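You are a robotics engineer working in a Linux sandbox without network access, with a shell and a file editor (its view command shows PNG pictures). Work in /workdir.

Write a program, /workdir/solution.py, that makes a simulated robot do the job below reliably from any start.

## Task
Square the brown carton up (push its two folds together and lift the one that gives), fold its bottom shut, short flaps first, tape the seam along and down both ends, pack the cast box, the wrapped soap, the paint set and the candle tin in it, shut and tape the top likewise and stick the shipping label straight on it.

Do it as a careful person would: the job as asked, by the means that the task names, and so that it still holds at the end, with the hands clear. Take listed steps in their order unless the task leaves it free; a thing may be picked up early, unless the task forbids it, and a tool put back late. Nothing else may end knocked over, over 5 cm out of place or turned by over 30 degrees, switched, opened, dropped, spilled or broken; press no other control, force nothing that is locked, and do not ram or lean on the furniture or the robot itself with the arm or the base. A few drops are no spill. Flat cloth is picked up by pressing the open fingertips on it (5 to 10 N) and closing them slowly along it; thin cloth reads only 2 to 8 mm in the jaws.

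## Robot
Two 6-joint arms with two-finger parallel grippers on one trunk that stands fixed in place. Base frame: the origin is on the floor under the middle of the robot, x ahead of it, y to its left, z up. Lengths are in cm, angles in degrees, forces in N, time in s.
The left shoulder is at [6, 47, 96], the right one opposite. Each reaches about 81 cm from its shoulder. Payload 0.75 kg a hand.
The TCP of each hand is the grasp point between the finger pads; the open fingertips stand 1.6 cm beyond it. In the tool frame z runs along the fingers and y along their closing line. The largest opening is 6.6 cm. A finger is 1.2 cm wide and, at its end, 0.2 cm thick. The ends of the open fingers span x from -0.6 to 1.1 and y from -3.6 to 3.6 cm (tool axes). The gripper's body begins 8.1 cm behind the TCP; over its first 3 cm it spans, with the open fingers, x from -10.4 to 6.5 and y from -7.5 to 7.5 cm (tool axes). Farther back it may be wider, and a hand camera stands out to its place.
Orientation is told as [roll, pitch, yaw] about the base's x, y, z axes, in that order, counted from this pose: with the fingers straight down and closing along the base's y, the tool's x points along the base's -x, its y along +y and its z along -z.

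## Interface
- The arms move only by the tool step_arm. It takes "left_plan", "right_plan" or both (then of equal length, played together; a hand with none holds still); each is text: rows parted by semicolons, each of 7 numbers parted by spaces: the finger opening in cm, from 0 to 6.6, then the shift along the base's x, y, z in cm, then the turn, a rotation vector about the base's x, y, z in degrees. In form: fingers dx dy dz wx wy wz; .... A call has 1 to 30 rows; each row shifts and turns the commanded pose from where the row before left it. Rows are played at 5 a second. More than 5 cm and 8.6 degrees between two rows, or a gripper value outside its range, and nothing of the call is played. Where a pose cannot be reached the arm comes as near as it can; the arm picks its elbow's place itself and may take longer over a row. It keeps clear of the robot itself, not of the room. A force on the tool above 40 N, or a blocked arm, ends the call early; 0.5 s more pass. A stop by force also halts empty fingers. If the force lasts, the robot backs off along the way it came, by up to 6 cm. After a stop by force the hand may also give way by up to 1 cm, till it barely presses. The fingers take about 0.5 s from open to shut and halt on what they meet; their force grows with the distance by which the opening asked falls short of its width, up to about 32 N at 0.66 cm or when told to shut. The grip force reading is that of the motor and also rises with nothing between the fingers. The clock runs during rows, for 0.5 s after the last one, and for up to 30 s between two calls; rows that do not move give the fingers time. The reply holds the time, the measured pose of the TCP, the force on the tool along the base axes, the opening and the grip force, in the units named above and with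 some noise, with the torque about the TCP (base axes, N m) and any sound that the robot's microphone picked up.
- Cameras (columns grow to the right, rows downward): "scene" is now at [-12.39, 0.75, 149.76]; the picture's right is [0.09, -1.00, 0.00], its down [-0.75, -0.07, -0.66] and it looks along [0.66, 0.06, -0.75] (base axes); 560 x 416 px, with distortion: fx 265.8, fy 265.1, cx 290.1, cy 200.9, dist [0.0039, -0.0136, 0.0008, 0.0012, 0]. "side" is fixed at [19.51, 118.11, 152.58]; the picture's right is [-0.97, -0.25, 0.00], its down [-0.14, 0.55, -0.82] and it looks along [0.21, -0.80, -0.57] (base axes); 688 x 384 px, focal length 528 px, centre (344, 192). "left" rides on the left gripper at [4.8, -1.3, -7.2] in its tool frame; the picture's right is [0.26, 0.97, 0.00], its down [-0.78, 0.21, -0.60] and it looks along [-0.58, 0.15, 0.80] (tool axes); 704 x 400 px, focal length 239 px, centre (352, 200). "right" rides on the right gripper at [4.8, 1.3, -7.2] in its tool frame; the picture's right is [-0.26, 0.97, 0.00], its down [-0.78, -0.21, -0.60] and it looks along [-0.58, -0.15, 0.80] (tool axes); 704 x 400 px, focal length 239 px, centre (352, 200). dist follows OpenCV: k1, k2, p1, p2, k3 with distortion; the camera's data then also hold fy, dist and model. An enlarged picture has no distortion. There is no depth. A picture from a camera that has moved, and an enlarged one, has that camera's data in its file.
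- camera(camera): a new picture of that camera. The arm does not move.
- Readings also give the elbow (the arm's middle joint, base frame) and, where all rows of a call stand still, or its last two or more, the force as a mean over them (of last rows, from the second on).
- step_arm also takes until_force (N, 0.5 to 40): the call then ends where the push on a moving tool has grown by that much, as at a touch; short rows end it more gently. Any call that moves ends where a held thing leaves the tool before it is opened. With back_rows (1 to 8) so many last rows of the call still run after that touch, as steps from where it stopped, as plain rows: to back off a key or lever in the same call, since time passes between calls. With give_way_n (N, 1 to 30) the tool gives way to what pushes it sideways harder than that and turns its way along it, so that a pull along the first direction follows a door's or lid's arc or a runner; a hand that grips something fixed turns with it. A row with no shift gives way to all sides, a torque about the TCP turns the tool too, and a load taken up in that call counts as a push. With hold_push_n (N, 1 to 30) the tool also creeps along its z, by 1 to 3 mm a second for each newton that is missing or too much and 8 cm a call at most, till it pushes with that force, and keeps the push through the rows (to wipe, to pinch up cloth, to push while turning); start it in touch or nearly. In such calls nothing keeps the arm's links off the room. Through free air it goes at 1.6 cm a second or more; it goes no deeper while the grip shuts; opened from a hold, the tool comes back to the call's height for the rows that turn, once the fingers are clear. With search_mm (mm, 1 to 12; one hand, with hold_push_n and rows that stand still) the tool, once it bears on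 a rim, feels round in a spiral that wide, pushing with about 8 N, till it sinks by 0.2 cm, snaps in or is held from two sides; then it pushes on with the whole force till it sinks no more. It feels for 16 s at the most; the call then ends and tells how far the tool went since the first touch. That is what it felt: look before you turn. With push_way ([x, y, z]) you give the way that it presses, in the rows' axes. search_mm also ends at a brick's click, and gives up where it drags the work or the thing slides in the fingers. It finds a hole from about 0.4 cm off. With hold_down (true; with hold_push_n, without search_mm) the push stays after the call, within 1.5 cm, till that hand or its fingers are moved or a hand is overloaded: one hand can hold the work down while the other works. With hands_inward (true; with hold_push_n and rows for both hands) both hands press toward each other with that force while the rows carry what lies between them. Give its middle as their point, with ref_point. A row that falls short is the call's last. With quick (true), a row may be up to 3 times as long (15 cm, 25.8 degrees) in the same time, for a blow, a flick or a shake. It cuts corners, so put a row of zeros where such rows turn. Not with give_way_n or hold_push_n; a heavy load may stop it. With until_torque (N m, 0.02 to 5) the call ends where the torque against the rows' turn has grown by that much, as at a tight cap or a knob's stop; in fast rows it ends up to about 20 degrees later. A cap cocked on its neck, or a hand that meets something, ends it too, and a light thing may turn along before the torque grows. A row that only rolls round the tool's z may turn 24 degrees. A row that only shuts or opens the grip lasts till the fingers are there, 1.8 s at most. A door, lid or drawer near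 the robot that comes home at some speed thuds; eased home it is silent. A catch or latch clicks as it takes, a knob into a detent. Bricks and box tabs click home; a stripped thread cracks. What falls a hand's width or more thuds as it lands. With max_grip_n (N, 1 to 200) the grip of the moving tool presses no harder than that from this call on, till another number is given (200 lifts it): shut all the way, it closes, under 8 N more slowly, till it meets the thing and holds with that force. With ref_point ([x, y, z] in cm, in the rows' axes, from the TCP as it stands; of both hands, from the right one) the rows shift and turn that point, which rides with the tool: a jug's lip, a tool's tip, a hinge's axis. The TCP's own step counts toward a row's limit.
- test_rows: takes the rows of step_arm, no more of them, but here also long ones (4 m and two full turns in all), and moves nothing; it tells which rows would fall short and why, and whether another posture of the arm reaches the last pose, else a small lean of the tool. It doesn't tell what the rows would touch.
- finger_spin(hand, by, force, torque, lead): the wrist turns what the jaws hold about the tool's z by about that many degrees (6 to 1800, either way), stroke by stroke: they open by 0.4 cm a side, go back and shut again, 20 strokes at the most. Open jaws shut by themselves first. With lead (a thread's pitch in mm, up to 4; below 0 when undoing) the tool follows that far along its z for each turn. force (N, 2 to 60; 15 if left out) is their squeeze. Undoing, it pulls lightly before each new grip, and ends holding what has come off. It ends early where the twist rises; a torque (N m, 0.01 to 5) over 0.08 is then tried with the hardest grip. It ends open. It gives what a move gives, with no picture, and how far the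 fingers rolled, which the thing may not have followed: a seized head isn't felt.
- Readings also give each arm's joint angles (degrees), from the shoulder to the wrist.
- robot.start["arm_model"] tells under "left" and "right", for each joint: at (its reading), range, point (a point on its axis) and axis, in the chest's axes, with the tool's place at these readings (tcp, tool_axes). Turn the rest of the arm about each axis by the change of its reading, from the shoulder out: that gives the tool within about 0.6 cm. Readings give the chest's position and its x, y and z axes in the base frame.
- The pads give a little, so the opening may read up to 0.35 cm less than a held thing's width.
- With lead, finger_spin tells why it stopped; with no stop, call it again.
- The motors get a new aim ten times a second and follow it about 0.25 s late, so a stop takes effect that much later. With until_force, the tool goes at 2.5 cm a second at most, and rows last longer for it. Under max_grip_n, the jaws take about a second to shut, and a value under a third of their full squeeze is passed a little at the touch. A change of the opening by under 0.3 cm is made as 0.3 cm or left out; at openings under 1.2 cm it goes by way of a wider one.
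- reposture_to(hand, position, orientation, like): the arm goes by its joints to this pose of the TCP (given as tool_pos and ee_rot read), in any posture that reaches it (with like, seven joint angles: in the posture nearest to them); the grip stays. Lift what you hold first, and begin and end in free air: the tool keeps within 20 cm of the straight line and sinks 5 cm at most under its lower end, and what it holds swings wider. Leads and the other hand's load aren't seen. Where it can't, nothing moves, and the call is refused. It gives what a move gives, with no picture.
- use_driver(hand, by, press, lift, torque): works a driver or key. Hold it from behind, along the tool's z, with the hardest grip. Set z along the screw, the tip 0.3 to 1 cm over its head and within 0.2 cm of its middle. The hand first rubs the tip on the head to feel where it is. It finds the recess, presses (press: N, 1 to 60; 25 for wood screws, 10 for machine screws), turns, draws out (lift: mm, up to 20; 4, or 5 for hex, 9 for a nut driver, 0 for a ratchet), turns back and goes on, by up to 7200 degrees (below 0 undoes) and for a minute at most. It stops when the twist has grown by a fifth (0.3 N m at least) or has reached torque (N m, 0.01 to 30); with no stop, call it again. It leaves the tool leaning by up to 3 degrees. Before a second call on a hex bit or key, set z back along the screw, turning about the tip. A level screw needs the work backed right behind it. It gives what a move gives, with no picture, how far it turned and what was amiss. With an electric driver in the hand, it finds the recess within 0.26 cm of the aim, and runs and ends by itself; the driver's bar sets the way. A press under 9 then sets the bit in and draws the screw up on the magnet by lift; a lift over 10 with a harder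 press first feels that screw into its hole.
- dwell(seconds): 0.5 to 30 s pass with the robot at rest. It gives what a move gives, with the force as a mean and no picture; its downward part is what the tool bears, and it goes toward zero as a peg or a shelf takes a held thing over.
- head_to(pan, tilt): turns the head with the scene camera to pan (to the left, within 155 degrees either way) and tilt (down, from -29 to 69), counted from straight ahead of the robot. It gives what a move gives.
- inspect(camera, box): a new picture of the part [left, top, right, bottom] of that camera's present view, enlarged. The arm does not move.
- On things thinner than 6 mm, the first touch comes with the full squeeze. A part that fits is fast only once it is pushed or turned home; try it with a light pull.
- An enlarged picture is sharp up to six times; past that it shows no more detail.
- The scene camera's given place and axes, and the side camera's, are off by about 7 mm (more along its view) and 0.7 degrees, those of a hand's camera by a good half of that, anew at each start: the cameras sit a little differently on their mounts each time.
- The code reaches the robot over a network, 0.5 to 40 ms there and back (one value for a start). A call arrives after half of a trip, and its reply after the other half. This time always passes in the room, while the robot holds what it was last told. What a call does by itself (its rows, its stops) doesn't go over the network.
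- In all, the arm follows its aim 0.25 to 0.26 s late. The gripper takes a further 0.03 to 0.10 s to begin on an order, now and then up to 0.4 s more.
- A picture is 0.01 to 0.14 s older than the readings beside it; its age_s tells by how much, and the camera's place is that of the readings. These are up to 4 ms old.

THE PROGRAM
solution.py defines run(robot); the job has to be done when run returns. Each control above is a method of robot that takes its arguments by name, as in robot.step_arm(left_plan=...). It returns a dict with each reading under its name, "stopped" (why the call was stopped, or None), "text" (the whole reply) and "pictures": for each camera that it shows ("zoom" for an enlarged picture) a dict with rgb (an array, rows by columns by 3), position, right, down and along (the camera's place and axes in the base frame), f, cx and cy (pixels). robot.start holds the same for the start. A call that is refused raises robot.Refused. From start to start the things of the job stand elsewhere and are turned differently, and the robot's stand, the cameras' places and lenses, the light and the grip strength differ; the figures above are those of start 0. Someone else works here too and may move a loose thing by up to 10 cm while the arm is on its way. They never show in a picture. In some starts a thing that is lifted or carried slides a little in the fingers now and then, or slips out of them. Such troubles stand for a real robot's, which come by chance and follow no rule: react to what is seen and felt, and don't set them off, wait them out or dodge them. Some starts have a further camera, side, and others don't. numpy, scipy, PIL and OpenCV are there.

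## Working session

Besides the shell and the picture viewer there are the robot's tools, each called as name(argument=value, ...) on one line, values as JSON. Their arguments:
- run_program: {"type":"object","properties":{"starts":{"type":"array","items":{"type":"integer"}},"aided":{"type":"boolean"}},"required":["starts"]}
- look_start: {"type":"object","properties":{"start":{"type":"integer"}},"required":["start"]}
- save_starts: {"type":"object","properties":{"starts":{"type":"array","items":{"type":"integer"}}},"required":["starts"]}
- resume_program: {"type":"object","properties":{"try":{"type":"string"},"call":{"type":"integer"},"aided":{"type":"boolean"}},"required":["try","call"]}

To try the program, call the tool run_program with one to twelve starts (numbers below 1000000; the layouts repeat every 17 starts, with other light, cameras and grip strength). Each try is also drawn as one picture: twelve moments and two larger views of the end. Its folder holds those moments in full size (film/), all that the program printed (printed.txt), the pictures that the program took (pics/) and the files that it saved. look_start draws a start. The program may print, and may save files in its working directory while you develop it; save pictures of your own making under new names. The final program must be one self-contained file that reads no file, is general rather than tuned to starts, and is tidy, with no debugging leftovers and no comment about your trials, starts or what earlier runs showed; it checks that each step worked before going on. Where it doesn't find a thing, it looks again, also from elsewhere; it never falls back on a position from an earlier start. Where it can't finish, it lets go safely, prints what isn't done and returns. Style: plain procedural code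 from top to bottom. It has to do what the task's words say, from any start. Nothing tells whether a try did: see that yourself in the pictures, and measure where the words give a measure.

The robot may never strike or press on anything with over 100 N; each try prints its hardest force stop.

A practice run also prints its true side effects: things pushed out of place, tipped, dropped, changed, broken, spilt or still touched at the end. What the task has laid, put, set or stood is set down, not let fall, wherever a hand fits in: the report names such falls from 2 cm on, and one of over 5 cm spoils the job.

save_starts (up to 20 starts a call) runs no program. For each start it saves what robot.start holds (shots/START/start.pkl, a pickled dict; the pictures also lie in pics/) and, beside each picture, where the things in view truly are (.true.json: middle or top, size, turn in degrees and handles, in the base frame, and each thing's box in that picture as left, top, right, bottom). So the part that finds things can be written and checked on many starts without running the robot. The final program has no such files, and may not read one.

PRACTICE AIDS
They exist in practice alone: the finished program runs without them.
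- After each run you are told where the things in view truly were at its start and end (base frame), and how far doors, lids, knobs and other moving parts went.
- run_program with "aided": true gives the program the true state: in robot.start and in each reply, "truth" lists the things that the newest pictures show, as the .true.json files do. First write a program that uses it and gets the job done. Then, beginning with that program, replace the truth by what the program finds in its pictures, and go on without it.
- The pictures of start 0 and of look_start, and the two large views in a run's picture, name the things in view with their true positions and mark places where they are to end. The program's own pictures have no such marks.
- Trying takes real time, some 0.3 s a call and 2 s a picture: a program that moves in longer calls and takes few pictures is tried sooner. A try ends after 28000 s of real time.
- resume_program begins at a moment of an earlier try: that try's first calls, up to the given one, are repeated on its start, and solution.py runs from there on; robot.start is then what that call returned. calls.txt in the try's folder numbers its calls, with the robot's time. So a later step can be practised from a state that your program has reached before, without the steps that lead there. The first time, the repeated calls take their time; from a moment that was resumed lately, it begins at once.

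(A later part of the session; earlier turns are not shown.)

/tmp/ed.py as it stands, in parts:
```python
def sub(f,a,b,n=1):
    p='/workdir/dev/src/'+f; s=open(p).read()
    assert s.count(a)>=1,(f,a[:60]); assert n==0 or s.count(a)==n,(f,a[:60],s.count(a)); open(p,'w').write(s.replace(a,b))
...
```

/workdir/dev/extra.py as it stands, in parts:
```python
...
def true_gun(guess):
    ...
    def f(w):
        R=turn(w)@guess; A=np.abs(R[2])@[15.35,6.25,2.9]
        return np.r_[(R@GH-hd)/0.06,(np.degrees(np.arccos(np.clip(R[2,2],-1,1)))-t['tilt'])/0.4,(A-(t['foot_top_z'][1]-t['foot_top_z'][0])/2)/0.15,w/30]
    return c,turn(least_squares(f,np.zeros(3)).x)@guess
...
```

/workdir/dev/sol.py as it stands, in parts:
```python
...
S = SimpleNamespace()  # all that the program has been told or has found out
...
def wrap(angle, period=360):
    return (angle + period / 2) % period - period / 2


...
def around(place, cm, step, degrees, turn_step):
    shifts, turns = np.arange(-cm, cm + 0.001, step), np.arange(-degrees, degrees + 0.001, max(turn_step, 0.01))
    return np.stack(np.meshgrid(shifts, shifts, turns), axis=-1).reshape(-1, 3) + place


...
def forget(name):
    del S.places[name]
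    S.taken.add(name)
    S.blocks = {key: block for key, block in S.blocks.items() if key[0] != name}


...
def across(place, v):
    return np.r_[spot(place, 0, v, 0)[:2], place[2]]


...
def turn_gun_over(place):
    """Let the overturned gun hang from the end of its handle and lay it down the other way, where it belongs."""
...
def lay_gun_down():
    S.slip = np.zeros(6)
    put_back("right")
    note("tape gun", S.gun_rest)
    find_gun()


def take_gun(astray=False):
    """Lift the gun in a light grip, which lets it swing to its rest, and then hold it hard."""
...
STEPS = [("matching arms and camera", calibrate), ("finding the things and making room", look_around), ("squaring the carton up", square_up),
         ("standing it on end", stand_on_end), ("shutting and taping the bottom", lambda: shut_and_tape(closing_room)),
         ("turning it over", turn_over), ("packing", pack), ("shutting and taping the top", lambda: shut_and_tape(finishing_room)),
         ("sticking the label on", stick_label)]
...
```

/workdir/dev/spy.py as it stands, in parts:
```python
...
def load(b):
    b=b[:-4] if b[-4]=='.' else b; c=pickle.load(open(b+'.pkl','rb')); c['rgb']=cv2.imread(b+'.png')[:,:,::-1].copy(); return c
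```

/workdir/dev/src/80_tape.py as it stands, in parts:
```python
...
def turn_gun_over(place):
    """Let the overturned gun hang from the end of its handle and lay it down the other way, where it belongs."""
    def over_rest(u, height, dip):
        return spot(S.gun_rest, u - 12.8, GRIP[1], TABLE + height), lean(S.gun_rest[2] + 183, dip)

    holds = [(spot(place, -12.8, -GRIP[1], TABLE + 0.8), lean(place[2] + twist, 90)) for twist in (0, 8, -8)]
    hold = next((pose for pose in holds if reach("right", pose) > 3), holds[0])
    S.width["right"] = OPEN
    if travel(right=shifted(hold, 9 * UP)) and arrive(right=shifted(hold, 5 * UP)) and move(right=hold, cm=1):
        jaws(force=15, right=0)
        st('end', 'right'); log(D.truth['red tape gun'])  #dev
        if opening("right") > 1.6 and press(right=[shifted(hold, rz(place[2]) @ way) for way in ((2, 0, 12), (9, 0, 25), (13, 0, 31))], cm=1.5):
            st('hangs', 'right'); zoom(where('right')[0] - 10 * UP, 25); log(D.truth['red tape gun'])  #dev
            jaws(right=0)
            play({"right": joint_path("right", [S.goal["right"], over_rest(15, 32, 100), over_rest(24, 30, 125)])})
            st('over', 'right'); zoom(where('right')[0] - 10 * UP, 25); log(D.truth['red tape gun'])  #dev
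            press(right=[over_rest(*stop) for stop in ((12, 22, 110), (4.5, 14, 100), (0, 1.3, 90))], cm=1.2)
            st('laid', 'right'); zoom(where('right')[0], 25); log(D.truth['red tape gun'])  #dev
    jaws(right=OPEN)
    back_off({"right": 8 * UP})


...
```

```bash
cd /workdir; for s in 265 270 272 263; do echo "--- $s"; sed -n '/== 1/,$p' runs/089_start$s/log.txt | sed "s/'name': 'red tape gun', //; s/'size': \[30.7, 12.5, 5.8\], //; s/'t': .*//; s/'foot_top_z'/fz/" | grep -v "saw [a-z]" | cut -c1-190; done
```

```text
--- 265
 27 == 1 finding the things and making room  t=34 wall=77
 28 table (18, np.float64(58.0)) -20.75 [69.1, -23.7, 87.3]
 33   again wrapped soap [34.56  5.64 44.77] err [-0.24 -0.46 -0.23] 0.96
 36 holds l e(-0.2,0.4,-0.1) F(0,-0,5) w5.2  | (29.0,-16.5,74.2) -68 0
 37   chose [52.   28.   44.33] room 2.0
 43   again wrapped soap [51.44 28.08 44.97] err [ 0.14 -0.52 -1.03] 1.00
 43 == 2 drop  t=59 wall=131
 45   again tape gun [ 44.93 -57.19  13.72] err [-0.97 -0.49 -0.28] 0.97
 48 gun r e(-0.1,-0.2,-0.1) F(-3,2,2) w2.2  | (29.0,-16.5,74.2) -68 0
 51 saw0.79 true (-50.6,-17.5,-7.0) -est (0.6,-1.0,-0.1) dR (-2,-2,0) slip (-1,-3,-1) (0.5,0.1,0.2)
 53   ! jaws<drop_test  ['heard: thud']
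 60   gun [ 54.66 -54.22 101.64] err [-0.94 -0.92  0.64] 0.98 [ 49.38 -50.18   9.27] 0.53
 62   again tape gun [ 54.72 -54.22 101.4 ] err [-0.88 -0.92  0.4 ] 0.99
 65 gun r e(-0.1,-0.0,-0.3) F(-8,2,2) w2.0  | (27.5,-15.7,74.2) -62 0
 68 saw0.81 true (-37.5,-23.0,-5.4) -est (-0.0,-1.0,-0.6) dR (-5,-8,0) slip (-7,-11,-0) (0.3,-0.1,0.2)
 74   gun [ 44.9  -58.14  15.4 ] err [-0.9  -0.54 -0.6 ] 0.98 [ 45.3  -58.64  43.43] 0.61
 74 rest [ 44.93 -57.19  13.72] {'centre': [45.8, -57.6, 76.9], 'yaw': 16.0, 'tilt': 0, fz: [74.0, 79.8], 'handles': [[37.3, -61.8, 76.9]], 
 76   again tape gun [ 44.84 -58.08  15.43] err [-0.96 -0.48 -0.57] 0.97
 79 gun r e(-0.3,0.0,-0.2) F(1,0,3) w2.2  | (27.5,-15.7,74.2) -62 0
 82 saw0.76 true (-53.2,-13.5,-6.7) -est (0.5,-1.2,0.1) dR (-7,-4,-0) slip (-4,-4,-1) (0.7,0.0,0.3)
 91   gun [ 38.5  -66.36  35.64] err [-1.   -0.56  0.64] 0.87 [ 39.34 -67.06  69.87] 0.68
 93   again tape gun [ 38.36 -66.16  36.27] err [-1.14 -0.36  1.27] 0.94
 96 gun r e(-0.1,0.3,-0.2) F(1,-1,4) w2.2  | (27.5,-15.7,74.2) -62 0
 99 saw0.84 true (-51.7,-6.3,-5.9) -est (0.4,-1.4,0.1) dR (-12,-5,3) slip (-9,-6,3) (0.2,-0.1,0.1)
105   gun [ 44.76 -57.56  17.09] err [-0.84 -0.56  0.09] 0.94 [ 45.1  -58.16  44.73] 0.62
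105 rest [ 44.93 -57.19  13.72] {'centre': [45.6, -57.0, 76.9], 'yaw': 17.0, 'tilt': 0, fz: [74.0, 79.8], 'handles': [[37.2, -61.4, 76.9]], 
105 == END t=181 wall=354  | (27.5,-15.7,74.2) -62 0
--- 270
 27 == 1 finding the things and making room  t=35 wall=78
 28 table (18, np.float64(63.0)) -20.25 [72.9, -20.0, 87.3]
 33   again cast box [ 25.76   7.38 -87.91] err [ 0.26 -0.12  0.09] 0.80
 36 holds l e(-0.1,0.6,-0.2) F(0,0,5) w5.3  | (35.5,-12.5,74.2) -90 0
 37   chose [ 30.    32.   -87.67] room 2.0
 43   again cast box [ 29.64  31.56 -87.99] err [ 0.24 -0.04  0.01] 1.00
 47   again wrapped soap [ 37.8    6.94 -28.39] err [ 0.3  -0.06  0.61] 0.87
 50 holds l e(0.1,0.2,-0.0) F(-3,5,1) w5.2  | (35.5,-12.5,74.2) -90 0
 51   chose [ 46.    32.   -28.79] room 2.0
 58   again wrapped soap [ 45.34  31.84 -28.59] err [ 0.34 -0.06  0.41] 1.00
 58 == 2 drop  t=94 wall=198
 60   again tape gun [ 43.04 -54.49  32.29] err [ 0.14 -0.09  0.29] 0.95
 63 gun r e(-0.2,-0.1,-0.3) F(1,-0,2) w2.0  | (35.5,-12.5,74.2) -90 0
 66 saw0.86 true (-40.5,-27.5,-5.2) -est (0.7,0.3,0.3) dR (-7,-7,-0) slip (-6,-6,-1) (0.5,-0.2,0.6)
 75   gun [ 52.56 -45.86 113.6 ] err [ 0.36 -0.26  0.6 ] 0.96 [ 52.68 -46.32 135.41] 0.71
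 77   again tape gun [ 52.4  -45.86 114.03] err [ 0.2  -0.26  1.03] 0.95
 80 gun r e(-0.1,-0.0,-0.2) F(0,-0,4) w2.0  | (33.0,-10.2,74.2) -84 0
 83 saw0.75 true (-25.6,-24.8,-6.2) -est (0.0,0.1,-0.4) dR (-5,-6,-0) slip (-6,-8,0) (0.3,-0.1,0.2)
 89   gun [ 42.76 -54.58  32.83] err [0.16 0.02 0.83] 0.94 [ 43.16 -55.    58.11] 0.71
 89 rest [ 43.04 -54.49  32.29] {'centre': [42.6, -54.6, 76.9], 'yaw': 32.0, 'tilt': 0, fz: [74.0, 79.8], 'handles': [[35.6, -61.0, 76.9]], 
 91   again tape gun [ 42.78 -54.64  32.52] err [ 0.18 -0.04  0.52] 0.95
 94 gun r e(-0.1,0.2,-0.3) F(2,-1,4) w2.0  | (33.0,-10.2,74.2) -84 0
 97 saw0.87 true (-44.5,-25.3,-5.3) -est (0.5,0.1,0.4) dR (-7,-6,-0) slip (-6,-6,-1) (0.5,-0.2,0.6)
106   gun [ 42.12 -55.94  65.64] err [ 0.22 -0.04  0.64] 0.94 [ 42.24 -56.3   87.27] 0.69
108   again tape gun [ 41.98 -55.94  66.12] err [ 0.08 -0.04  1.12] 0.97
111 gun r e(0.0,-0.1,-0.1) F(-2,2,1) w2.2  | (33.0,-10.2,74.2) -84 0
114 saw0.87 true (-40.0,-21.0,-6.5) -est (0.3,0.4,-0.0) dR (-7,-3,0) slip (-7,-4,0) (0.3,-0.1,0.1)
120   gun [ 42.5  -54.16  32.64] err [0.   0.14 1.64] 0.94 [ 42.98 -54.66  56.72] 0.70
120 rest [ 43.04 -54.49  32.29] {'centre': [42.5, -54.3, 76.9], 'yaw': 31.0, 'tilt': 0, fz: [74.0, 79.8], 'handles': [[35.3, -60.5, 76.9]], 
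120 == END t=212 wall=411  | (33.0,-10.2,74.2) -84 0
--- 272
 27 == 1 finding the things and making room  t=35 wall=78
 28 table (np.float64(33.0), np.float64(78.5)) 10.25 None
 30 == 2 drop  t=35 wall=83
 32   again tape gun [ 60.4  -30.27  49.23] err [-0.5   0.03  0.23] 0.94
 35 gun r e(-0.5,-0.2,-0.2) F(-6,-1,2) w2.0  | (42.9,10.0,74.2) -78 0
 38 saw0.86 true (-40.9,-29.7,-5.0) -est (0.3,-0.2,0.3) dR (-6,-6,-1) slip (-6,-6,-2) (0.7,-0.2,0.6)
 42   ! back_off<drop_test  ['right hand out of reach, approached as far as the arm can: row 2 (row 2: the arm is stretched; short by 1.0 cm and 0.0 degrees)']
 45   ! back_off<put_back  ['right hand out of reach, approached as far as the arm can: row 4 (row 4: the arm is stretched; short by 1.7 cm and 1.0 degrees)']
 47   gun [ 75.11 -29.86 144.95]  0.94 [ 74.99 -30.2  162.27] 0.73
 49   again tape gun [ 75.11 -29.92 144.46] err [-0.29 -0.22  0.46] 0.82
 51   ! take_gun<drop_test  ['right hand out of reach, approached as far as the arm can: row 1 (row 1: joint 2 at its end (1 is at the shoulder); short by 0.7 cm and 0.0 degrees)']
 55   gun [ 75.11 -29.86 144.95]  0.94 [ 75.25 -30.14 163.11] 0.76
 57   again tape gun [ 75.17 -29.92 145.07] err [-0.23 -0.22  1.07] 0.90
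 58   ! take_gun<drop_test  ['right hand out of reach, approached as far as the arm can: row 3 (row 3: joint 2 at its end (1 is at the shoulder); short by 0.9 cm and 1.0 degrees)']
 62   gun [ 75.11 -29.86 144.95]  0.95 [ 75.25 -30.34 162.83] 0.74
 64   again tape gun [ 75.17 -29.92 145.6 ] err [-0.23 -0.22  1.6 ] 0.92
 65   ! take_gun<drop_test  ['right hand out of reach, approached as far as the arm can: row 3 (row 3: joint 2 at its end (1 is at the shoulder); short by 0.8 cm and 1.0 degrees)']
 69   gun [ 75.11 -29.86 144.95]  0.94 [ 75.23 -30.26 163.01] 0.75
 71   again tape gun [ 75.17 -29.92 145.15] err [-0.23 -0.22  1.15] 0.86
 73   ! take_gun<drop_test  ['right hand out of reach, approached as far as the arm can: row 1 (row 1: joint 2 at its end (1 is at the shoulder); short by 0.7 cm and 1.0 degrees)']
 77   gun [ 75.11 -29.86 144.95]  0.94 [ 75.25 -30.26 162.97] 0.75
 77 FAILED Trouble('I cannot take the tape gun')  | (42.4,12.0,74.2) -79 0 
--- 263
 27 == 1 finding the things and making room  t=34 wall=76
 28 table (18, np.float64(63.0)) -13.75 None
 30 == 2 drop  t=34 wall=82
 32   again tape gun [ 45.61 -42.31  57.14] err [-0.49  0.19  1.14] 0.96
 35 gun r e(-0.1,0.1,-0.2) F(-4,-2,4) w2.0  | (36.1,-4.5,74.2) -97 0
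 38 saw0.66 true (32.4,29.5,-10.3) -est (-2.1,1.8,0.9) dR (10,6,2) slip (-2,19,2) (-0.3,-0.0,0.2)
 40   ! jaws<drop_test  ['heard: thud']
 47   gun [ 54.78 -40.64  81.89] err [-0.42  0.06  0.89] 0.97 [ 55.12 -40.86 102.69] 0.70
 49   again tape gun [ 54.66 -40.64  82.26] err [-0.54  0.06  1.26] 0.98
 52 gun r e(-0.0,0.1,-0.1) F(-4,-0,3) w2.0  | (36.2,-4.3,74.2) -98 0
 55 saw0.88 true (22.3,37.1,-6.2) -est (0.1,0.5,-0.3) dR (-5,-6,-1) slip (-6,-7,-1) (0.4,-0.3,0.6)
 61   gun [ 46.06 -42.5   56.64] err [-0.44  0.2   1.64] 0.95 [ 46.5  -42.8   81.14] 0.68
 61 rest [ 45.61 -42.31  57.14] {'centre': [46.5, -42.7, 76.9], 'yaw': 55.0, 'tilt': 0, fz: [74.0, 79.8], 'handles': [[42.6, -51.4, 76.9]], 
 63   again tape gun [ 46.02 -42.62  56.15] err [-0.48  0.08  1.15] 0.96
 66 gun r e(-0.2,-0.0,-0.1) F(0,-0,5) w2.0  | (36.2,-4.3,74.2) -98 0
 69 saw0.80 true (29.2,33.4,-5.9) -est (0.0,0.4,-0.2) dR (-5,-6,-1) slip (-6,-6,-1) (0.5,-0.3,0.5)
 78   gun [ 51.2  -48.88  89.26] err [-0.3   0.02  1.26] 0.98 [ 51.56 -49.   112.99] 0.70
 80   again tape gun [ 51.1  -48.94  89.69] err [-0.4  -0.04  1.69] 0.96
 83 gun r e(-0.2,-0.0,-0.1) F(3,-0,4) w2.0  | (36.2,-4.3,74.2) -98 0
 86 saw0.82 true (30.7,33.4,-5.9) -est (0.3,0.9,-0.6) dR (-3,-6,-1) slip (-6,-8,0) (0.4,-0.3,0.2)
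 92   gun [ 46.42 -42.    58.92] err [-0.48  0.2   0.92] 0.96 [ 47.1  -42.24  86.13] 0.71
 92 rest [ 45.61 -42.31  57.14] {'centre': [46.9, -42.2, 76.9], 'yaw': 58.0, 'tilt': 0, fz: [74.0, 79.8], 'handles': [[43.3, -51.0, 76.9]], 
 92 == END t=143 wall=284  | (36.2,-4.3,74.2) -98 0
```

```bash
cd /workdir; cat > dev/x_drop.py <<'EOF'

def drop_test():
    rest = S.places["tape gun"]
    for away in ((50, -40, 62), (40, -55, 141))[:2]:
        S.gun_rest = np.array(away, float)
        place = S.places["tape gun"]; forget("tape gun")
        turn_gun_over(across(place, -3.44))
        S.gun_rest = rest
        lay_gun_down()
        if np.hypot(*(S.places["tape gun"] - S.gun_rest)[:2]) > 3.5 or abs(wrap(S.places["tape gun"][2] - S.gun_rest[2])) > 22:
            take_gun(astray=True)
            lay_gun_down()
        log('rest', S.gun_rest, D.truth['red tape gun'])
_put_back = put_back
def put_back(h):
    if S.load[h]: _put_back(h)
STEPS[2:] = [("drop", drop_test)]
EOF
./build -x dev/x_drop.py
```

```text
(no output)
```

run_program(starts=[256,263], aided=true)

```text
start 256: the program ran to its end; ended at 185 s after 96 calls; force stops 0; side effects: none; picture: runs/090_start256/film.png
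truly, at the start (base frame, cm): brown carton middle [32.7, -12.4, 74.2], turned -61.0 degrees; cast box middle [27.0, 10.8, 75.5], turned -88.0 degrees; brown carton inside top [29.1, -14.4, 81.8], turned -61.0 degrees; wrapped soap middle [37.3, 16.9, 75.3], turned 11.0 degrees; paint set middle [26.4, -44.4, 75.6], turned -85.0 degrees; candle tin middle [26.5, 32.8, 75.8], turned 105.0 degrees; shipping label middle [53.3, 16.7, 81.5], turned -76.0 degrees; brown carton back wall middle [40.0, -25.5, 75.1], turned to 178.0 degrees (shut 90.0, open 0.0); brown carton back bottom flap middle [32.5, -29.7, 75.1], turned to 0.0 degrees (shut 90.0, open 0.0); brown carton back top flap middle [47.6, -21.3, 75.1], turned to 0.0 degrees (shut 90.0, open 0.0); brown carton front bottom flap middle [25.2, -16.6, 74.2], turned to 0.0 degrees (shut 90.0, open 0.0); brown carton left top flap middle [38.2, -5.3, 74.8], turned to 0.0 degrees (shut 90.0, open 0.0); brown carton left wall middle [31.0, -9.3, 74.8], turned to 2.0 degrees (shut 90.0, open 0.0); brown carton left bottom flap middle [23.8, -13.3, 74.8], turned to 0.0 degrees (shut 90.0, open 0.0); brown carton front top flap middle [40.3, -8.2, 74.2], turned to 0.0 degrees (shut 90.0, open 0.0); label feeder middle [55.8, 17.3, 77.7], turned -76.0 degrees
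truly, at the end (base frame, cm): brown carton middle [34.3, -12.1, 74.2], turned -91.0 degrees; cast box middle [27.0, 10.8, 75.5], turned -88.0 degrees; brown carton inside top [30.1, -12.0, 81.8], turned -91.0 degrees; wrapped soap middle [37.3, 16.9, 75.3], turned 11.0 degrees; paint set middle [21.1, -39.7, 75.6], turned -44.0 degrees; candle tin middle [26.5, 32.8, 75.8], turned 105.0 degrees; shipping label middle [53.3, 16.7, 81.5], turned -76.0 degrees; red tape gun middle [48.2, -48.1, 76.9], turned 23.0 degrees; brown carton right bottom flap middle [25.7, -30.4, 74.4], turned to -0.0 degrees (shut 90.0, open 0.0); brown carton right wall middle [34.0, -30.6, 74.4], turned to 2.0 degrees (shut 90.0, open 0.0); brown carton back bottom flap middle [25.4, -26.9, 75.1], turned to 0.0 degrees (shut 90.0, open 0.0); brown carton back wall middle [34.0, -27.1, 75.1], turned to 178.0 degrees (shut 90.0, open 0.0)
truly, parts that move: brown carton back wall turns from 90 (shut) to 0 (open) degrees: 178 at the start, 178 to 178 on the way, 178 at the end; brown carton back bottom flap turns from 90 (shut) to 0 (open) degrees: 0 at the start, 0 to 0 on the way, 0 at the end; brown carton back top flap turns from 90 (shut) to 0 (open) degrees: 0 at the start, 0 to 0.1 on the way, 0.1 at the end; brown carton front bottom flap turns from 90 (shut) to 0 (open) degrees: 0 at the start, 0 to 0 on the way, 0 at the end; brown carton left top flap turns from 90 (shut) to 0 (open) degrees: 0 at the start, 0 to 0 on the way, 0 at the end; brown carton left wall turns from 90 (shut) to 0 (open) degrees: 2 at the start, 2 to 2 on the way, 2 at the end; brown carton left bottom flap turns from 90 (shut) to 0 (open) degrees: 0 at the start, 0 to 0 on the way, 0 at the end; brown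 carton front top flap turns from 90 (shut) to 0 (open) degrees: 0 at the start, 0 to 0 on the way, 0 at the end

start 263: the program ran to its end; ended at 183 s after 96 calls; force stops 0; side effects: none; picture: runs/090_start263/film.png
truly, at the start (base frame, cm): brown carton middle [36.1, -4.5, 74.2], turned -97.0 degrees; cast box middle [26.2, 30.7, 75.5], turned 5.0 degrees; brown carton inside top [31.9, -3.9, 81.8], turned -97.0 degrees; wrapped soap middle [27.6, 15.6, 75.3], turned 50.0 degrees; paint set middle [25.7, -41.7, 75.6], turned -109.0 degrees; candle tin middle [48.7, 37.8, 75.8], turned 21.0 degrees; shipping label middle [49.4, 21.4, 81.5], turned -120.0 degrees; label feeder middle [51.6, 20.1, 77.7], turned -120.0 degrees; brown carton left wall middle [36.6, -1.0, 74.8], turned to 2.0 degrees (shut 90.0, open 0.0); brown carton left bottom flap middle [28.4, 0.1, 74.8], turned to 0.0 degrees (shut 90.0, open 0.0); brown carton back bottom flap middle [25.7, -18.2, 75.1], turned to 0.0 degrees (shut 90.0, open 0.0); brown carton left top flap middle [44.7, -2.0, 74.8], turned to 0.0 degrees (shut 90.0, open 0.0); brown carton front bottom flap middle [27.6, -3.4, 74.2], turned to 0.0 degrees (shut 90.0, open 0.0); brown carton back wall middle [34.2, -19.3, 75.1], turned to 178.0 degrees (shut 90.0, open 0.0); brown carton right bottom flap middle [25.6, -21.8, 74.4], turned to -0.0 degrees (shut 90.0, open 0.0); brown carton right wall middle [33.8, -22.8, 74.4], turned to 2.0 degrees (shut 90.0, open 0.0)
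truly, at the end (base frame, cm): brown carton middle [36.1, -4.5, 74.2], turned -97.0 degrees; cast box middle [26.2, 30.7, 75.5], turned 5.0 degrees; brown carton inside top [31.9, -3.9, 81.8], turned -97.0 degrees; wrapped soap middle [27.6, 15.6, 75.3], turned 50.0 degrees; paint set middle [25.8, -41.1, 75.6], turned -108.0 degrees; candle tin middle [48.7, 37.8, 75.8], turned 21.0 degrees; shipping label middle [49.4, 21.4, 81.5], turned -120.0 degrees; red tape gun middle [46.4, -41.4, 76.9], turned 58.0 degrees
truly, parts that move: brown carton left wall turns from 90 (shut) to 0 (open) degrees: 2 at the start, 2 to 2 on the way, 2 at the end; brown carton left bottom flap turns from 90 (shut) to 0 (open) degrees: 0 at the start, 0 to 0 on the way, 0 at the end; brown carton back bottom flap turns from 90 (shut) to 0 (open) degrees: 0 at the start, 0 to 0 on the way, 0 at the end; brown carton left top flap turns from 90 (shut) to 0 (open) degrees: 0 at the start, 0 to 0 on the way, 0 at the end; brown carton front bottom flap turns from 90 (shut) to 0 (open) degrees: 0 at the start, 0 to 0 on the way, 0 at the end; brown carton back wall turns from 90 (shut) to 0 (open) degrees: 178 at the start, 178 to 178 on the way, 178 at the end; brown carton right bottom flap turns from 90 (shut) to 0 (open) degrees: -0 at the start, -0 to -0 on the way, -0 at the end; brown carton right wall turns from 90 (shut) to 0 (open) degrees: 2 at the start, 2 to 2 on the way, 2 at the end
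```

```bash
cd /workdir; for s in 256 263; do echo "--- $s"; sed -n '/== 2/,$p' runs/090_start$s/log.txt | sed "s/'name': 'red tape gun', //; s/'size': \[30.7, 12.5, 5.8\], //; s/'t': .*//; s/'foot_top_z'/fz/" | grep -v "saw [a-z]" | cut -c1-190; done
```

```text
--- 256
 30 == 2 drop  t=35 wall=57
 34 end r e(-0.2,0.0,0.0) F(1,0,3) w2.2  | (32.7,-12.4,74.2) -61 0
 34 {'centre': [48.2, -49.1, 76.9], 'yaw': 18.0, 'tilt': 0, fz: [74.0, 79.8], 'handles': [[39.8, -53.5, 76.9]], 
 35 hangs r e(0.7,-0.0,-0.8) F(-9,0,-9) w2.2  | (32.7,-12.4,74.2) -61 0
 36 {'centre': [50.0, -48.5, 92.7], 'yaw': -166.0, 'tilt': 92, fz: [77.2, 108.2], 'handles': [[51.0, -50.0, 102.0]], 
 38 over r e(0.3,-0.4,-1.6) F(4,1,-2) w2.2  | (32.7,-12.4,74.2) -61 0
 39 {'centre': [59.7, -28.3, 90.8], 'yaw': 71.0, 'tilt': 119, fz: [75.6, 105.9], 'handles': [[56.7, -31.9, 99.0]], 
 41 laid r e(0.8,0.2,1.7) F(-5,4,29) w2.2  | (33.0,-12.3,74.2) -68 0
 42 {'centre': [52.4, -41.3, 76.7], 'yaw': 67.0, 'tilt': 176, fz: [72.8, 80.7], 'handles': [[47.1, -49.2, 76.1]], 
 46   gun [  14.43  -68.1  -114.66] err [-37.87 -26.8   -1.66] 0.40 [ 52.55 -40.4   66.46] 0.89
 50 end r e(-0.2,0.0,-0.1) F(1,-0,3) w2.2  | (33.0,-12.3,74.2) -68 0
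 50 {'centre': [52.2, -41.2, 76.7], 'yaw': 64.0, 'tilt': 176, fz: [72.7, 80.8], 'handles': [[46.6, -48.9, 76.1]], 
 51 hangs r e(0.6,-0.1,-0.6) F(-11,-2,-9) w2.2  | (33.4,-12.7,74.2) -85 0
 52 {'centre': [54.0, -37.9, 93.1], 'yaw': 71.0, 'tilt': 101, fz: [77.4, 108.8], 'handles': [[51.8, -38.9, 102.3]], 
 55 over r e(0.4,-0.2,-0.9) F(2,0,-2) w2.2  | (33.4,-12.7,74.2) -85 0
 56 {'centre': [62.3, -43.7, 91.3], 'yaw': 29.0, 'tilt': 69, fz: [75.8, 106.9], 'handles': [[60.0, -46.9, 100.0]], 
 58 laid r e(0.3,0.1,0.9) F(3,3,18) w2.2  | (33.4,-12.7,74.2) -85 0
 59 {'centre': [48.0, -47.9, 77.4], 'yaw': 23.0, 'tilt': 6, fz: [72.7, 82.1], 'handles': [[40.2, -53.2, 76.4]], 
 63   gun [ 48.57 -47.8   21.97] err [ 0.27  0.6  -0.03] 0.94 [ 48.85 -48.26  49.89] 0.70
 63 rest [ 48.44 -48.5   19.63] {'centre': [48.3, -48.4, 76.9], 'yaw': 22.0, 'tilt': 0, fz: [74.0, 79.8], 'handles': [[40.2, -53.4, 76.9]], 
 67 end r e(-0.4,-0.1,0.1) F(0,0,3) w2.2  | (33.4,-12.7,74.2) -85 0
 67 {'centre': [48.3, -48.3, 76.9], 'yaw': 21.0, 'tilt': 0, fz: [74.0, 79.8], 'handles': [[40.1, -53.2, 76.9]], 
 68 hangs r e(0.5,-0.1,-0.6) F(-10,1,-8) w2.2  | (33.4,-12.7,74.2) -85 0
 69 {'centre': [50.0, -47.7, 92.5], 'yaw': -171.0, 'tilt': 92, fz: [77.1, 108.0], 'handles': [[50.9, -49.3, 101.9]], 
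 71 over r e(0.6,-0.6,-0.4) F(6,-2,1) w2.2  | (34.3,-12.1,74.2) -91 0
 72 {'centre': [30.0, -44.0, 91.0], 'yaw': 148.0, 'tilt': 116, fz: [75.7, 106.3], 'handles': [[32.5, -47.6, 99.5]], 
 74 laid r e(0.2,-0.0,1.6) F(-9,4,23) w2.2  | (34.3,-12.1,74.2) -91 0
 75 {'centre': [40.7, -53.0, 76.7], 'yaw': 145.0, 'tilt': 176, fz: [72.8, 80.7], 'handles': [[47.3, -59.7, 76.1]], 
 79   gun [ 15.11 -42.82  64.08] err [-25.49  10.28 -80.92] 0.41 [ 41.27 -52.94 145.11] 0.93
 83 end r e(-0.2,0.4,-0.2) F(1,-1,3) w2.2  | (34.3,-12.1,74.2) -91 0
 83 {'centre': [40.6, -53.0, 76.7], 'yaw': 145.0, 'tilt': 176, fz: [72.7, 80.8], 'handles': [[47.3, -59.8, 76.1]], 
 84 hangs r e(0.9,-0.2,-0.4) F(0,-1,-7) w2.2  | (34.3,-12.1,74.2) -91 0
 85 {'centre': [40.0, -52.3, 92.9], 'yaw': 147.0, 'tilt': 95, fz: [77.3, 108.5], 'handles': [[39.7, -54.2, 102.2]], 
 88 over r e(0.4,-0.4,-1.1) F(2,-0,-0) w2.2  | (34.3,-12.1,74.2) -91 0
 89 {'centre': [63.9, -43.5, 91.5], 'yaw': 24.0, 'tilt': 61, fz: [76.6, 106.4], 'handles': [[60.4, -47.0, 99.7]], 
 91 laid r e(0.6,0.1,1.0) F(-1,2,22) w2.2  | (34.3,-12.1,74.2) -91 0
 92 {'centre': [48.4, -47.9, 77.3], 'yaw': 23.0, 'tilt': 6, fz: [72.8, 81.8], 'handles': [[40.5, -53.1, 76.3]], 
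 96   gun [ 48.45 -47.5   23.43] err [0.25 0.6  0.43] 0.94 [ 48.87 -47.92  50.26] 0.72
 96 rest [ 48.44 -48.5   19.63] {'centre': [48.2, -48.1, 76.9], 'yaw': 23.0, 'tilt': 0, fz: [74.0, 79.8], 'handles': [[40.2, -53.3, 76.9]], 
 96 == END t=185 wall=264  | (34.3,-12.1,74.2) -91 0
--- 263
 30 == 2 drop  t=34 wall=57
 34 end r e(-0.1,-0.1,-0.1) F(-3,1,3) w2.2  | (36.1,-4.5,74.2) -97 0
 34 {'centre': [46.1, -42.5, 76.9], 'yaw': 56.0, 'tilt': 0, fz: [74.0, 79.8], 'handles': [[42.3, -51.2, 76.9]], 
 35 hangs r e(0.7,-0.3,-0.6) F(-8,-1,-8) w2.2  | (36.1,-4.5,74.2) -97 0
 36 {'centre': [46.9, -42.7, 92.9], 'yaw': -128.0, 'tilt': 99, fz: [77.2, 108.6], 'handles': [[49.2, -42.4, 102.1]], 
 38 over r e(0.3,-0.3,-1.6) F(3,0,-0) w2.2  | (36.1,-4.5,74.2) -97 0
 39 {'centre': [59.2, -30.0, 89.1], 'yaw': 79.0, 'tilt': 107, fz: [73.1, 105.1], 'handles': [[57.1, -32.1, 98.2]], 
 41 laid r e(0.8,0.2,1.7) F(-4,6,28) w2.1  | (36.1,-4.5,74.2) -97 0
 42 {'centre': [54.1, -41.2, 76.7], 'yaw': 63.0, 'tilt': 176, fz: [72.8, 80.7], 'handles': [[48.3, -48.8, 76.1]], 
 46   gun [ 52.   -41.96  44.64] err [ -2.    -0.76 -18.36] 0.38 [ 53.76 -40.8   63.27] 0.89
 50 end r e(-0.2,0.0,-0.3) F(0,1,3) w2.2  | (36.1,-4.5,74.2) -97 0
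 50 {'centre': [54.0, -41.2, 76.7], 'yaw': 62.0, 'tilt': 176, fz: [72.7, 80.7], 'handles': [[48.1, -48.7, 76.1]], 
 51 hangs r e(0.7,-0.1,-0.7) F(-11,-2,-9) w2.2  | (36.1,-4.5,74.2) -97 0
 52 {'centre': [55.5, -40.2, 92.1], 'yaw': -147.0, 'tilt': 89, fz: [76.6, 107.5], 'handles': [[54.1, -39.3, 101.4]], 
 55 over r e(0.4,-0.3,-1.1) F(1,-0,-1) w2.2  | (36.1,-4.5,74.2) -97 0
 56 {'centre': [54.5, -28.8, 90.6], 'yaw': 68.0, 'tilt': 63, fz: [75.1, 106.1], 'handles': [[54.4, -33.6, 98.8]], 
 58 laid r e(0.5,0.3,1.4) F(-5,5,28) w2.2  | (36.1,-4.5,74.2) -97 0
 59 {'centre': [46.8, -41.2, 77.4], 'yaw': 58.0, 'tilt': 6, fz: [72.7, 82.0], 'handles': [[43.3, -50.0, 76.3]], 
 63   gun [ 46.86 -41.12  57.4 ] err [-0.44  0.18  1.4 ] 0.96 [ 47.26 -41.3   81.88] 0.68
 63 rest [ 45.65 -42.29  57.06] {'centre': [47.3, -41.3, 76.9], 'yaw': 56.0, 'tilt': 0, fz: [74.0, 79.8], 'handles': [[43.6, -50.1, 76.9]], 
 67 end r e(-0.1,0.0,-0.1) F(2,-0,4) w2.2  | (36.1,-4.5,74.2) -97 0
 67 {'centre': [47.3, -41.3, 76.9], 'yaw': 56.0, 'tilt': 0, fz: [74.0, 79.8], 'handles': [[43.5, -50.0, 76.9]], 
 68 hangs r e(0.8,-0.3,-0.6) F(-8,-0,-8) w2.2  | (36.1,-4.5,74.2) -97 0
 69 {'centre': [49.3, -40.0, 93.1], 'yaw': -106.0, 'tilt': 92, fz: [77.6, 108.6], 'handles': [[50.9, -40.6, 102.5]], 
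 71 over r e(1.0,-0.4,-0.4) F(5,-2,-3) w2.2  | (36.1,-4.5,74.2) -97 0
 72 {'centre': [32.9, -45.2, 91.5], 'yaw': 156.0, 'tilt': 110, fz: [75.6, 107.4], 'handles': [[34.8, -47.9, 100.4]], 
 74 laid r e(0.5,-0.2,1.7) F(-10,4,24) w2.2  | (36.1,-4.5,74.2) -97 0
 75 {'centre': [43.5, -53.1, 76.7], 'yaw': 141.0, 'tilt': 176, fz: [72.8, 80.7], 'handles': [[49.7, -60.3, 76.1]], 
 79   gun [  11.82  -68.68 -123.36] err [-31.68 -15.48 -84.36] 0.40 [ 43.44 -53.38 141.18] 0.94
 83 end r e(-0.0,-0.2,-0.1) F(-0,0,2) w2.2  | (36.1,-4.5,74.2) -97 0
 83 {'centre': [43.5, -53.3, 76.7], 'yaw': 140.0, 'tilt': 176, fz: [72.7, 80.7], 'handles': [[49.5, -60.6, 76.1]], 
 84 hangs r e(0.8,-0.4,-0.6) F(1,0,-8) w2.2  | (36.1,-4.5,74.2) -97 0
 85 {'centre': [43.9, -53.3, 91.6], 'yaw': -149.0, 'tilt': 90, fz: [76.2, 107.1], 'handles': [[42.9, -54.6, 101.0]], 
 88 over r e(0.5,-0.5,-0.8) F(1,0,-2) w2.2  | (36.1,-4.5,74.2) -97 0
 89 {'centre': [54.3, -29.9, 90.2], 'yaw': 67.0, 'tilt': 69, fz: [74.5, 106.0], 'handles': [[54.4, -33.9, 98.9]], 
 91 laid r e(0.3,0.1,1.2) F(-2,4,19) w2.2  | (36.1,-4.5,74.2) -97 0
 92 {'centre': [46.6, -41.2, 77.4], 'yaw': 58.0, 'tilt': 6, fz: [72.7, 82.0], 'handles': [[43.2, -50.1, 76.3]], 
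 96   gun [ 46.   -41.16  58.69] err [-0.4   0.24  0.69] 0.96 [ 46.64 -41.44  87.65] 0.69
 96 rest [ 45.65 -42.29  57.06] {'centre': [46.4, -41.4, 76.9], 'yaw': 58.0, 'tilt': 0, fz: [74.0, 79.8], 'handles': [[43.0, -50.2, 76.9]], 
 96 == END t=183 wall=253  | (36.1,-4.5,74.2) -97 0
```

```bash
cd /workdir; cat > dev/e1.py <<'EOF'
from ed import *
sub('80_tape.py','over_rest(15, 32, 100), over_rest(24, 30, 125)','over_rest(15, 33, 100), over_rest(24, 31, 125)')
sub('80_tape.py','(0, 1.3, 90)','(0, 2, 90)')
EOF
cd dev && python3 e1.py; cd ..
for s in 259 263; do echo "--- $s"; grep -n "^... ==\|  tape \|SNAG\|!" runs/088_start$s/log.txt | cut -c1-220; done; grep -h "cand \[" runs/088_*/log.txt | cut -c1-200
```

```text
--- 259
1:  2 == 0 matching arms and camera  t=1 wall=2
3: 27 == 1 finding the things  t=35 wall=75
11: 30 == 2 squaring the carton up  t=35 wall=121
34: 67 == 3 standing it on end  t=159 wall=313
40: 79 == 4 shutting and taping the bottom  t=187 wall=365
49: 96   ! crease_short_flaps<fold_shut row 1 (left hand): the held thing left the tool; the command 
50: 97   ! crease_short_flaps<fold_shut row 3 (right hand): the held thing left the tool; the comman 
65:131   ! stroke<start_strip  ['heard: rip']
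67:132   ! stroke<along_seam  ['heard: rip']
69:134   ! travel<start_strip  ['heard: snap']
72:138   ! stroke<start_strip  ['heard: rip']
74:139   ! stroke<start_strip  ['heard: rip']
78:144   ! stroke<start_strip  ['heard: rip']
80:145   ! stroke<along_seam  ['heard: rip, rip']
84:150   ! stroke<along_seam  ['heard: rip, rip']
87:152   ! stroke<along_seam  ['heard: rip']
93:159   ! stroke<end_strip  ['heard: snap, rip']
95:160   ! stroke<end_strip  ['heard: snap']
102:172   tape [ 0.65  0.63  0.62  0.59  0.57  0.56  0.54  0.53  0.51 -0.    0.  ] [0.   0.25 0.19 0.17 0.12]
114:195   ! stroke<start_strip  ['heard: rip']
116:196   ! stroke<along_seam  ['heard: rip']
118:198   ! travel<start_strip  ['heard: snap']
121:201   ! stroke<start_strip  ['heard: rip']
126:206   ! stroke<start_strip  ['heard: rip']
128:207   ! stroke<along_seam  ['heard: rip, rip']
132:210   ! stroke<along_seam  ['heard: rip']
135:212   ! stroke<along_seam  ['heard: rip, rip']
148:227   ! stroke<end_strip  ['heard: rip']
150:228   ! stroke<end_strip  ['heard: snap']
157:240   tape [0.65 0.63 0.62 0.6  0.58 0.56 0.55 0.53 0.52 0.48 0.46] [0.43 0.32 0.23 0.17 0.14]
158:240 == 5 turning it over  t=524 wall=940
167:255   tape [-0.02  0.12 -0.05  0.04  0.11  0.12  0.07  0.11  0.1   0.08  0.1 ] [0.02 0.03 0.04 0.03 0.03]
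168:255 == 6 packing  t=562 wall=996
220:345 == 7 shutting and taping the top  t=768 wall=1321
229:362   ! crease_short_flaps<fold_shut row 1 (right hand): the held thing left the tool; the comman 
230:363   ! crease_short_flaps<fold_shut row 4 (right hand): the held thing left the tool; the comman 
242:393   ! stroke<start_strip  ['heard: rip, snap, rip']
244:394   ! stroke<start_strip  ['heard: rip']
248:397   ! arrive<start_strip  ['heard: rip']
250:400   ! stroke<along_seam  ['heard: rip, rip']
256:407   ! stroke<along_seam  ['heard: snap']
266:418   ! stroke<end_strip  ['heard: rip']
268:419   ! stroke<end_strip  ['heard: snap']
275:431   tape [ 0.69  0.66  0.65  0.65  0.36 -0.   -0.02 -0.01 -0.   -0.   -0.  ] [0.09 0.09 0.11 0.1  0.11]
283:449   ! stroke<start_strip  ['heard: rip, snap, rip']
288:455   ! stroke<start_strip  ['heard: snap, rip']
290:456   ! stroke<along_seam  ['heard: rip']
292:458   ! travel<start_strip  ['heard: snap']
295:461   ! stroke<start_strip  ['heard: rip, snap, rip']
300:467   ! stroke<start_strip  ['heard: rip']
302:468   ! stroke<along_seam  ['heard: rip']
306:471   ! stroke<along_seam  ['heard: rip, rip']
309:473   ! stroke<along_seam  ['heard: rip']
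314:478   ! stroke<end_strip  ['heard: rip']
316:479   ! stroke<end_strip  ['heard: snap']
323:491   tape [0.7  0.66 0.65 0.64 0.62 0.61 0.59 0.57 0.56 0.52 0.5 ] [0.09 0.09 0.11 0.1  0.11]
324:491 == 8 sticking the label on  t=1077 wall=1930
334:521 == END t=1140 wall=2022  | (36.3,-13.4,79.0) 163 90
--- 263
1:  2 == 0 matching arms and camera  t=1 wall=2
3: 27 == 1 finding the things  t=33 wall=53
11: 30 == 2 squaring the carton up  t=33 wall=94
30: 59 == 3 standing it on end  t=120 wall=252
36: 71 == 4 shutting and taping the bottom  t=151 wall=306
55:117   ! stroke<start_strip  ['heard: rip']
57:118   ! stroke<start_strip  ['heard: rip']
61:124   ! stroke<start_strip  ['heard: rip']
63:125   ! stroke<along_seam  ['heard: rip']
67:130   ! stroke<along_seam  ['heard: rip, rip']
70:132   ! stroke<along_seam  ['heard: rip']
76:139   ! stroke<end_strip  ['heard: snap, rip, rip']
78:140   ! stroke<end_strip  ['heard: snap']
85:152   tape [0.78 0.77 0.75 0.74 0.73 0.7  0.69 0.68 0.66 0.63 0.08] [0.02 0.13 0.17 0.11 0.11]
93:171   ! stroke<start_strip  ['heard: rip']
98:177   ! stroke<start_strip  ['heard: rip']
100:178   ! stroke<along_seam  ['heard: rip']
104:181   ! stroke<along_seam  ['heard: rip, rip']
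107:183   ! stroke<along_seam  ['heard: rip, rip']
112:188   ! stroke<end_strip  ['heard: rip, rip']
114:189   ! stroke<end_strip  ['heard: snap']
121:201   tape [0.78 0.76 0.77 0.75 0.74 0.71 0.69 0.68 0.66 0.64 0.6 ] [0.51 0.4  0.31 0.22 0.17]
122:201 == 5 turning it over  t=436 wall=841
131:216   tape [-0.01  0.13 -0.04  0.03  0.01  0.14  0.13  0.07  0.13  0.12  0.12] [0.05 0.01 0.03 0.03 0.03]
132:216 == 6 packing  t=475 wall=892
184:305 == 7 shutting and taping the top  t=670 wall=1179
204:353   ! stroke<start_strip  ['heard: rip, snap, rip']
206:354   ! stroke<start_strip  ['heard: rip']
210:359   ! stroke<start_strip  ['heard: rip']
212:360   ! stroke<along_seam  ['heard: rip, rip']
216:365   ! stroke<along_seam  ['heard: rip, rip']
219:367   ! stroke<along_seam  ['heard: rip, rip']
225:374   ! stroke<end_strip  ['heard: rip']
227:375   ! stroke<end_strip  ['heard: snap']
234:387   tape [0.77 0.76 0.76 0.75 0.73 0.71 0.69 0.67 0.65 0.62 0.6 ] [0.16 0.17 0.18 0.14 0.15]
235:387 == 8 sticking the label on  t=853 wall=1561
237:391   ! travel<come_to  ['left hand out of reach, approached as far as the arm can: row 3 (row 3: joint 4 at its end (1 is at the shoulder); short by 2.2 cm and 1.0 degrees)']
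246:417 == END t=919 wall=1669  | (36.1,-14.9,79.0) 156 90
308 wrap [-0.05  3.18 77.  ] 90 cand [ 1.51 -3.95 77.5 ] 51 pain [-3.26  0.85 76.3 ] 10 cast [ 5.38  2.83 76.2 ] 0
317 cand [ 2.31 -4.15 77.  ] 88 wrap [ 5.53  2.34 76.  ] 0 cast [ 0.23  3.   77.1 ] 90 pain [-3.22  0.58 76.3 ] 9
345 cand [ 1.93 -4.95 77.1 ] 89 wrap [-0.29  3.53 77.  ] 90 cast [ 5.48  2.82 76.2 ] 0 pain [-3.42  1.08 76.3 ] 4
267 pain [-3.2   0.87 76.3 ] 11 cast [ 5.58  3.22 76.2 ] 0 wrap [ 0.22  2.65 77.  ] 90 cand [ 1.71 -4.57 76.4 ] 5
267 pain [-3.49  0.69 76.3 ] 1 cast [ 5.12  3.09 76.2 ] 0 wrap [-0.29  3.02 77.  ] 90 cand [ 2.12 -3.97 77.5 ] 48
305 cand [ 2.43 -4.48 77.  ] 89 wrap [ 6.2   2.72 76.  ] 0 pain [-2.92  0.72 76.3 ] 9 cast [ 0.67  1.67 77.1 ] 90
270 wrap [ 5.52  2.11 76.  ] 0 cast [ 0.32  3.13 77.1 ] 90 cand [ 1.76 -4.84 77.5 ] 66 pain [-3.23  1.42 76.3 ] 11
257 wrap [-0.09  2.47 77.  ] 90 pain [-3.34  0.96 76.3 ] 10 cand [ 2.01 -4.56 76.4 ] 5 cast [ 5.3   2.95 76.2 ] 0
280 cand [ 2.1  -4.55 76.4 ] 5 wrap [ 5.8   2.35 76.  ] 0 cast [ 0.1   2.85 77.1 ] 90 pain [-3.2   0.75 76.3 ] 5
268 wrap [-0.13  2.9  77.  ] 90 cand [ 2.24 -3.81 76.4 ] 6 cast [ 5.42  3.24 76.2 ] 0 pain [-3.49  1.67 76.3 ] 0
295 cast [ 0.15  3.24 77.1 ] 90 wrap [ 5.42  2.46 76.  ] 0 cand [ 1.69 -4.02 77.4 ] 46 pain [-3.25  0.66 76.3 ] 10
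```

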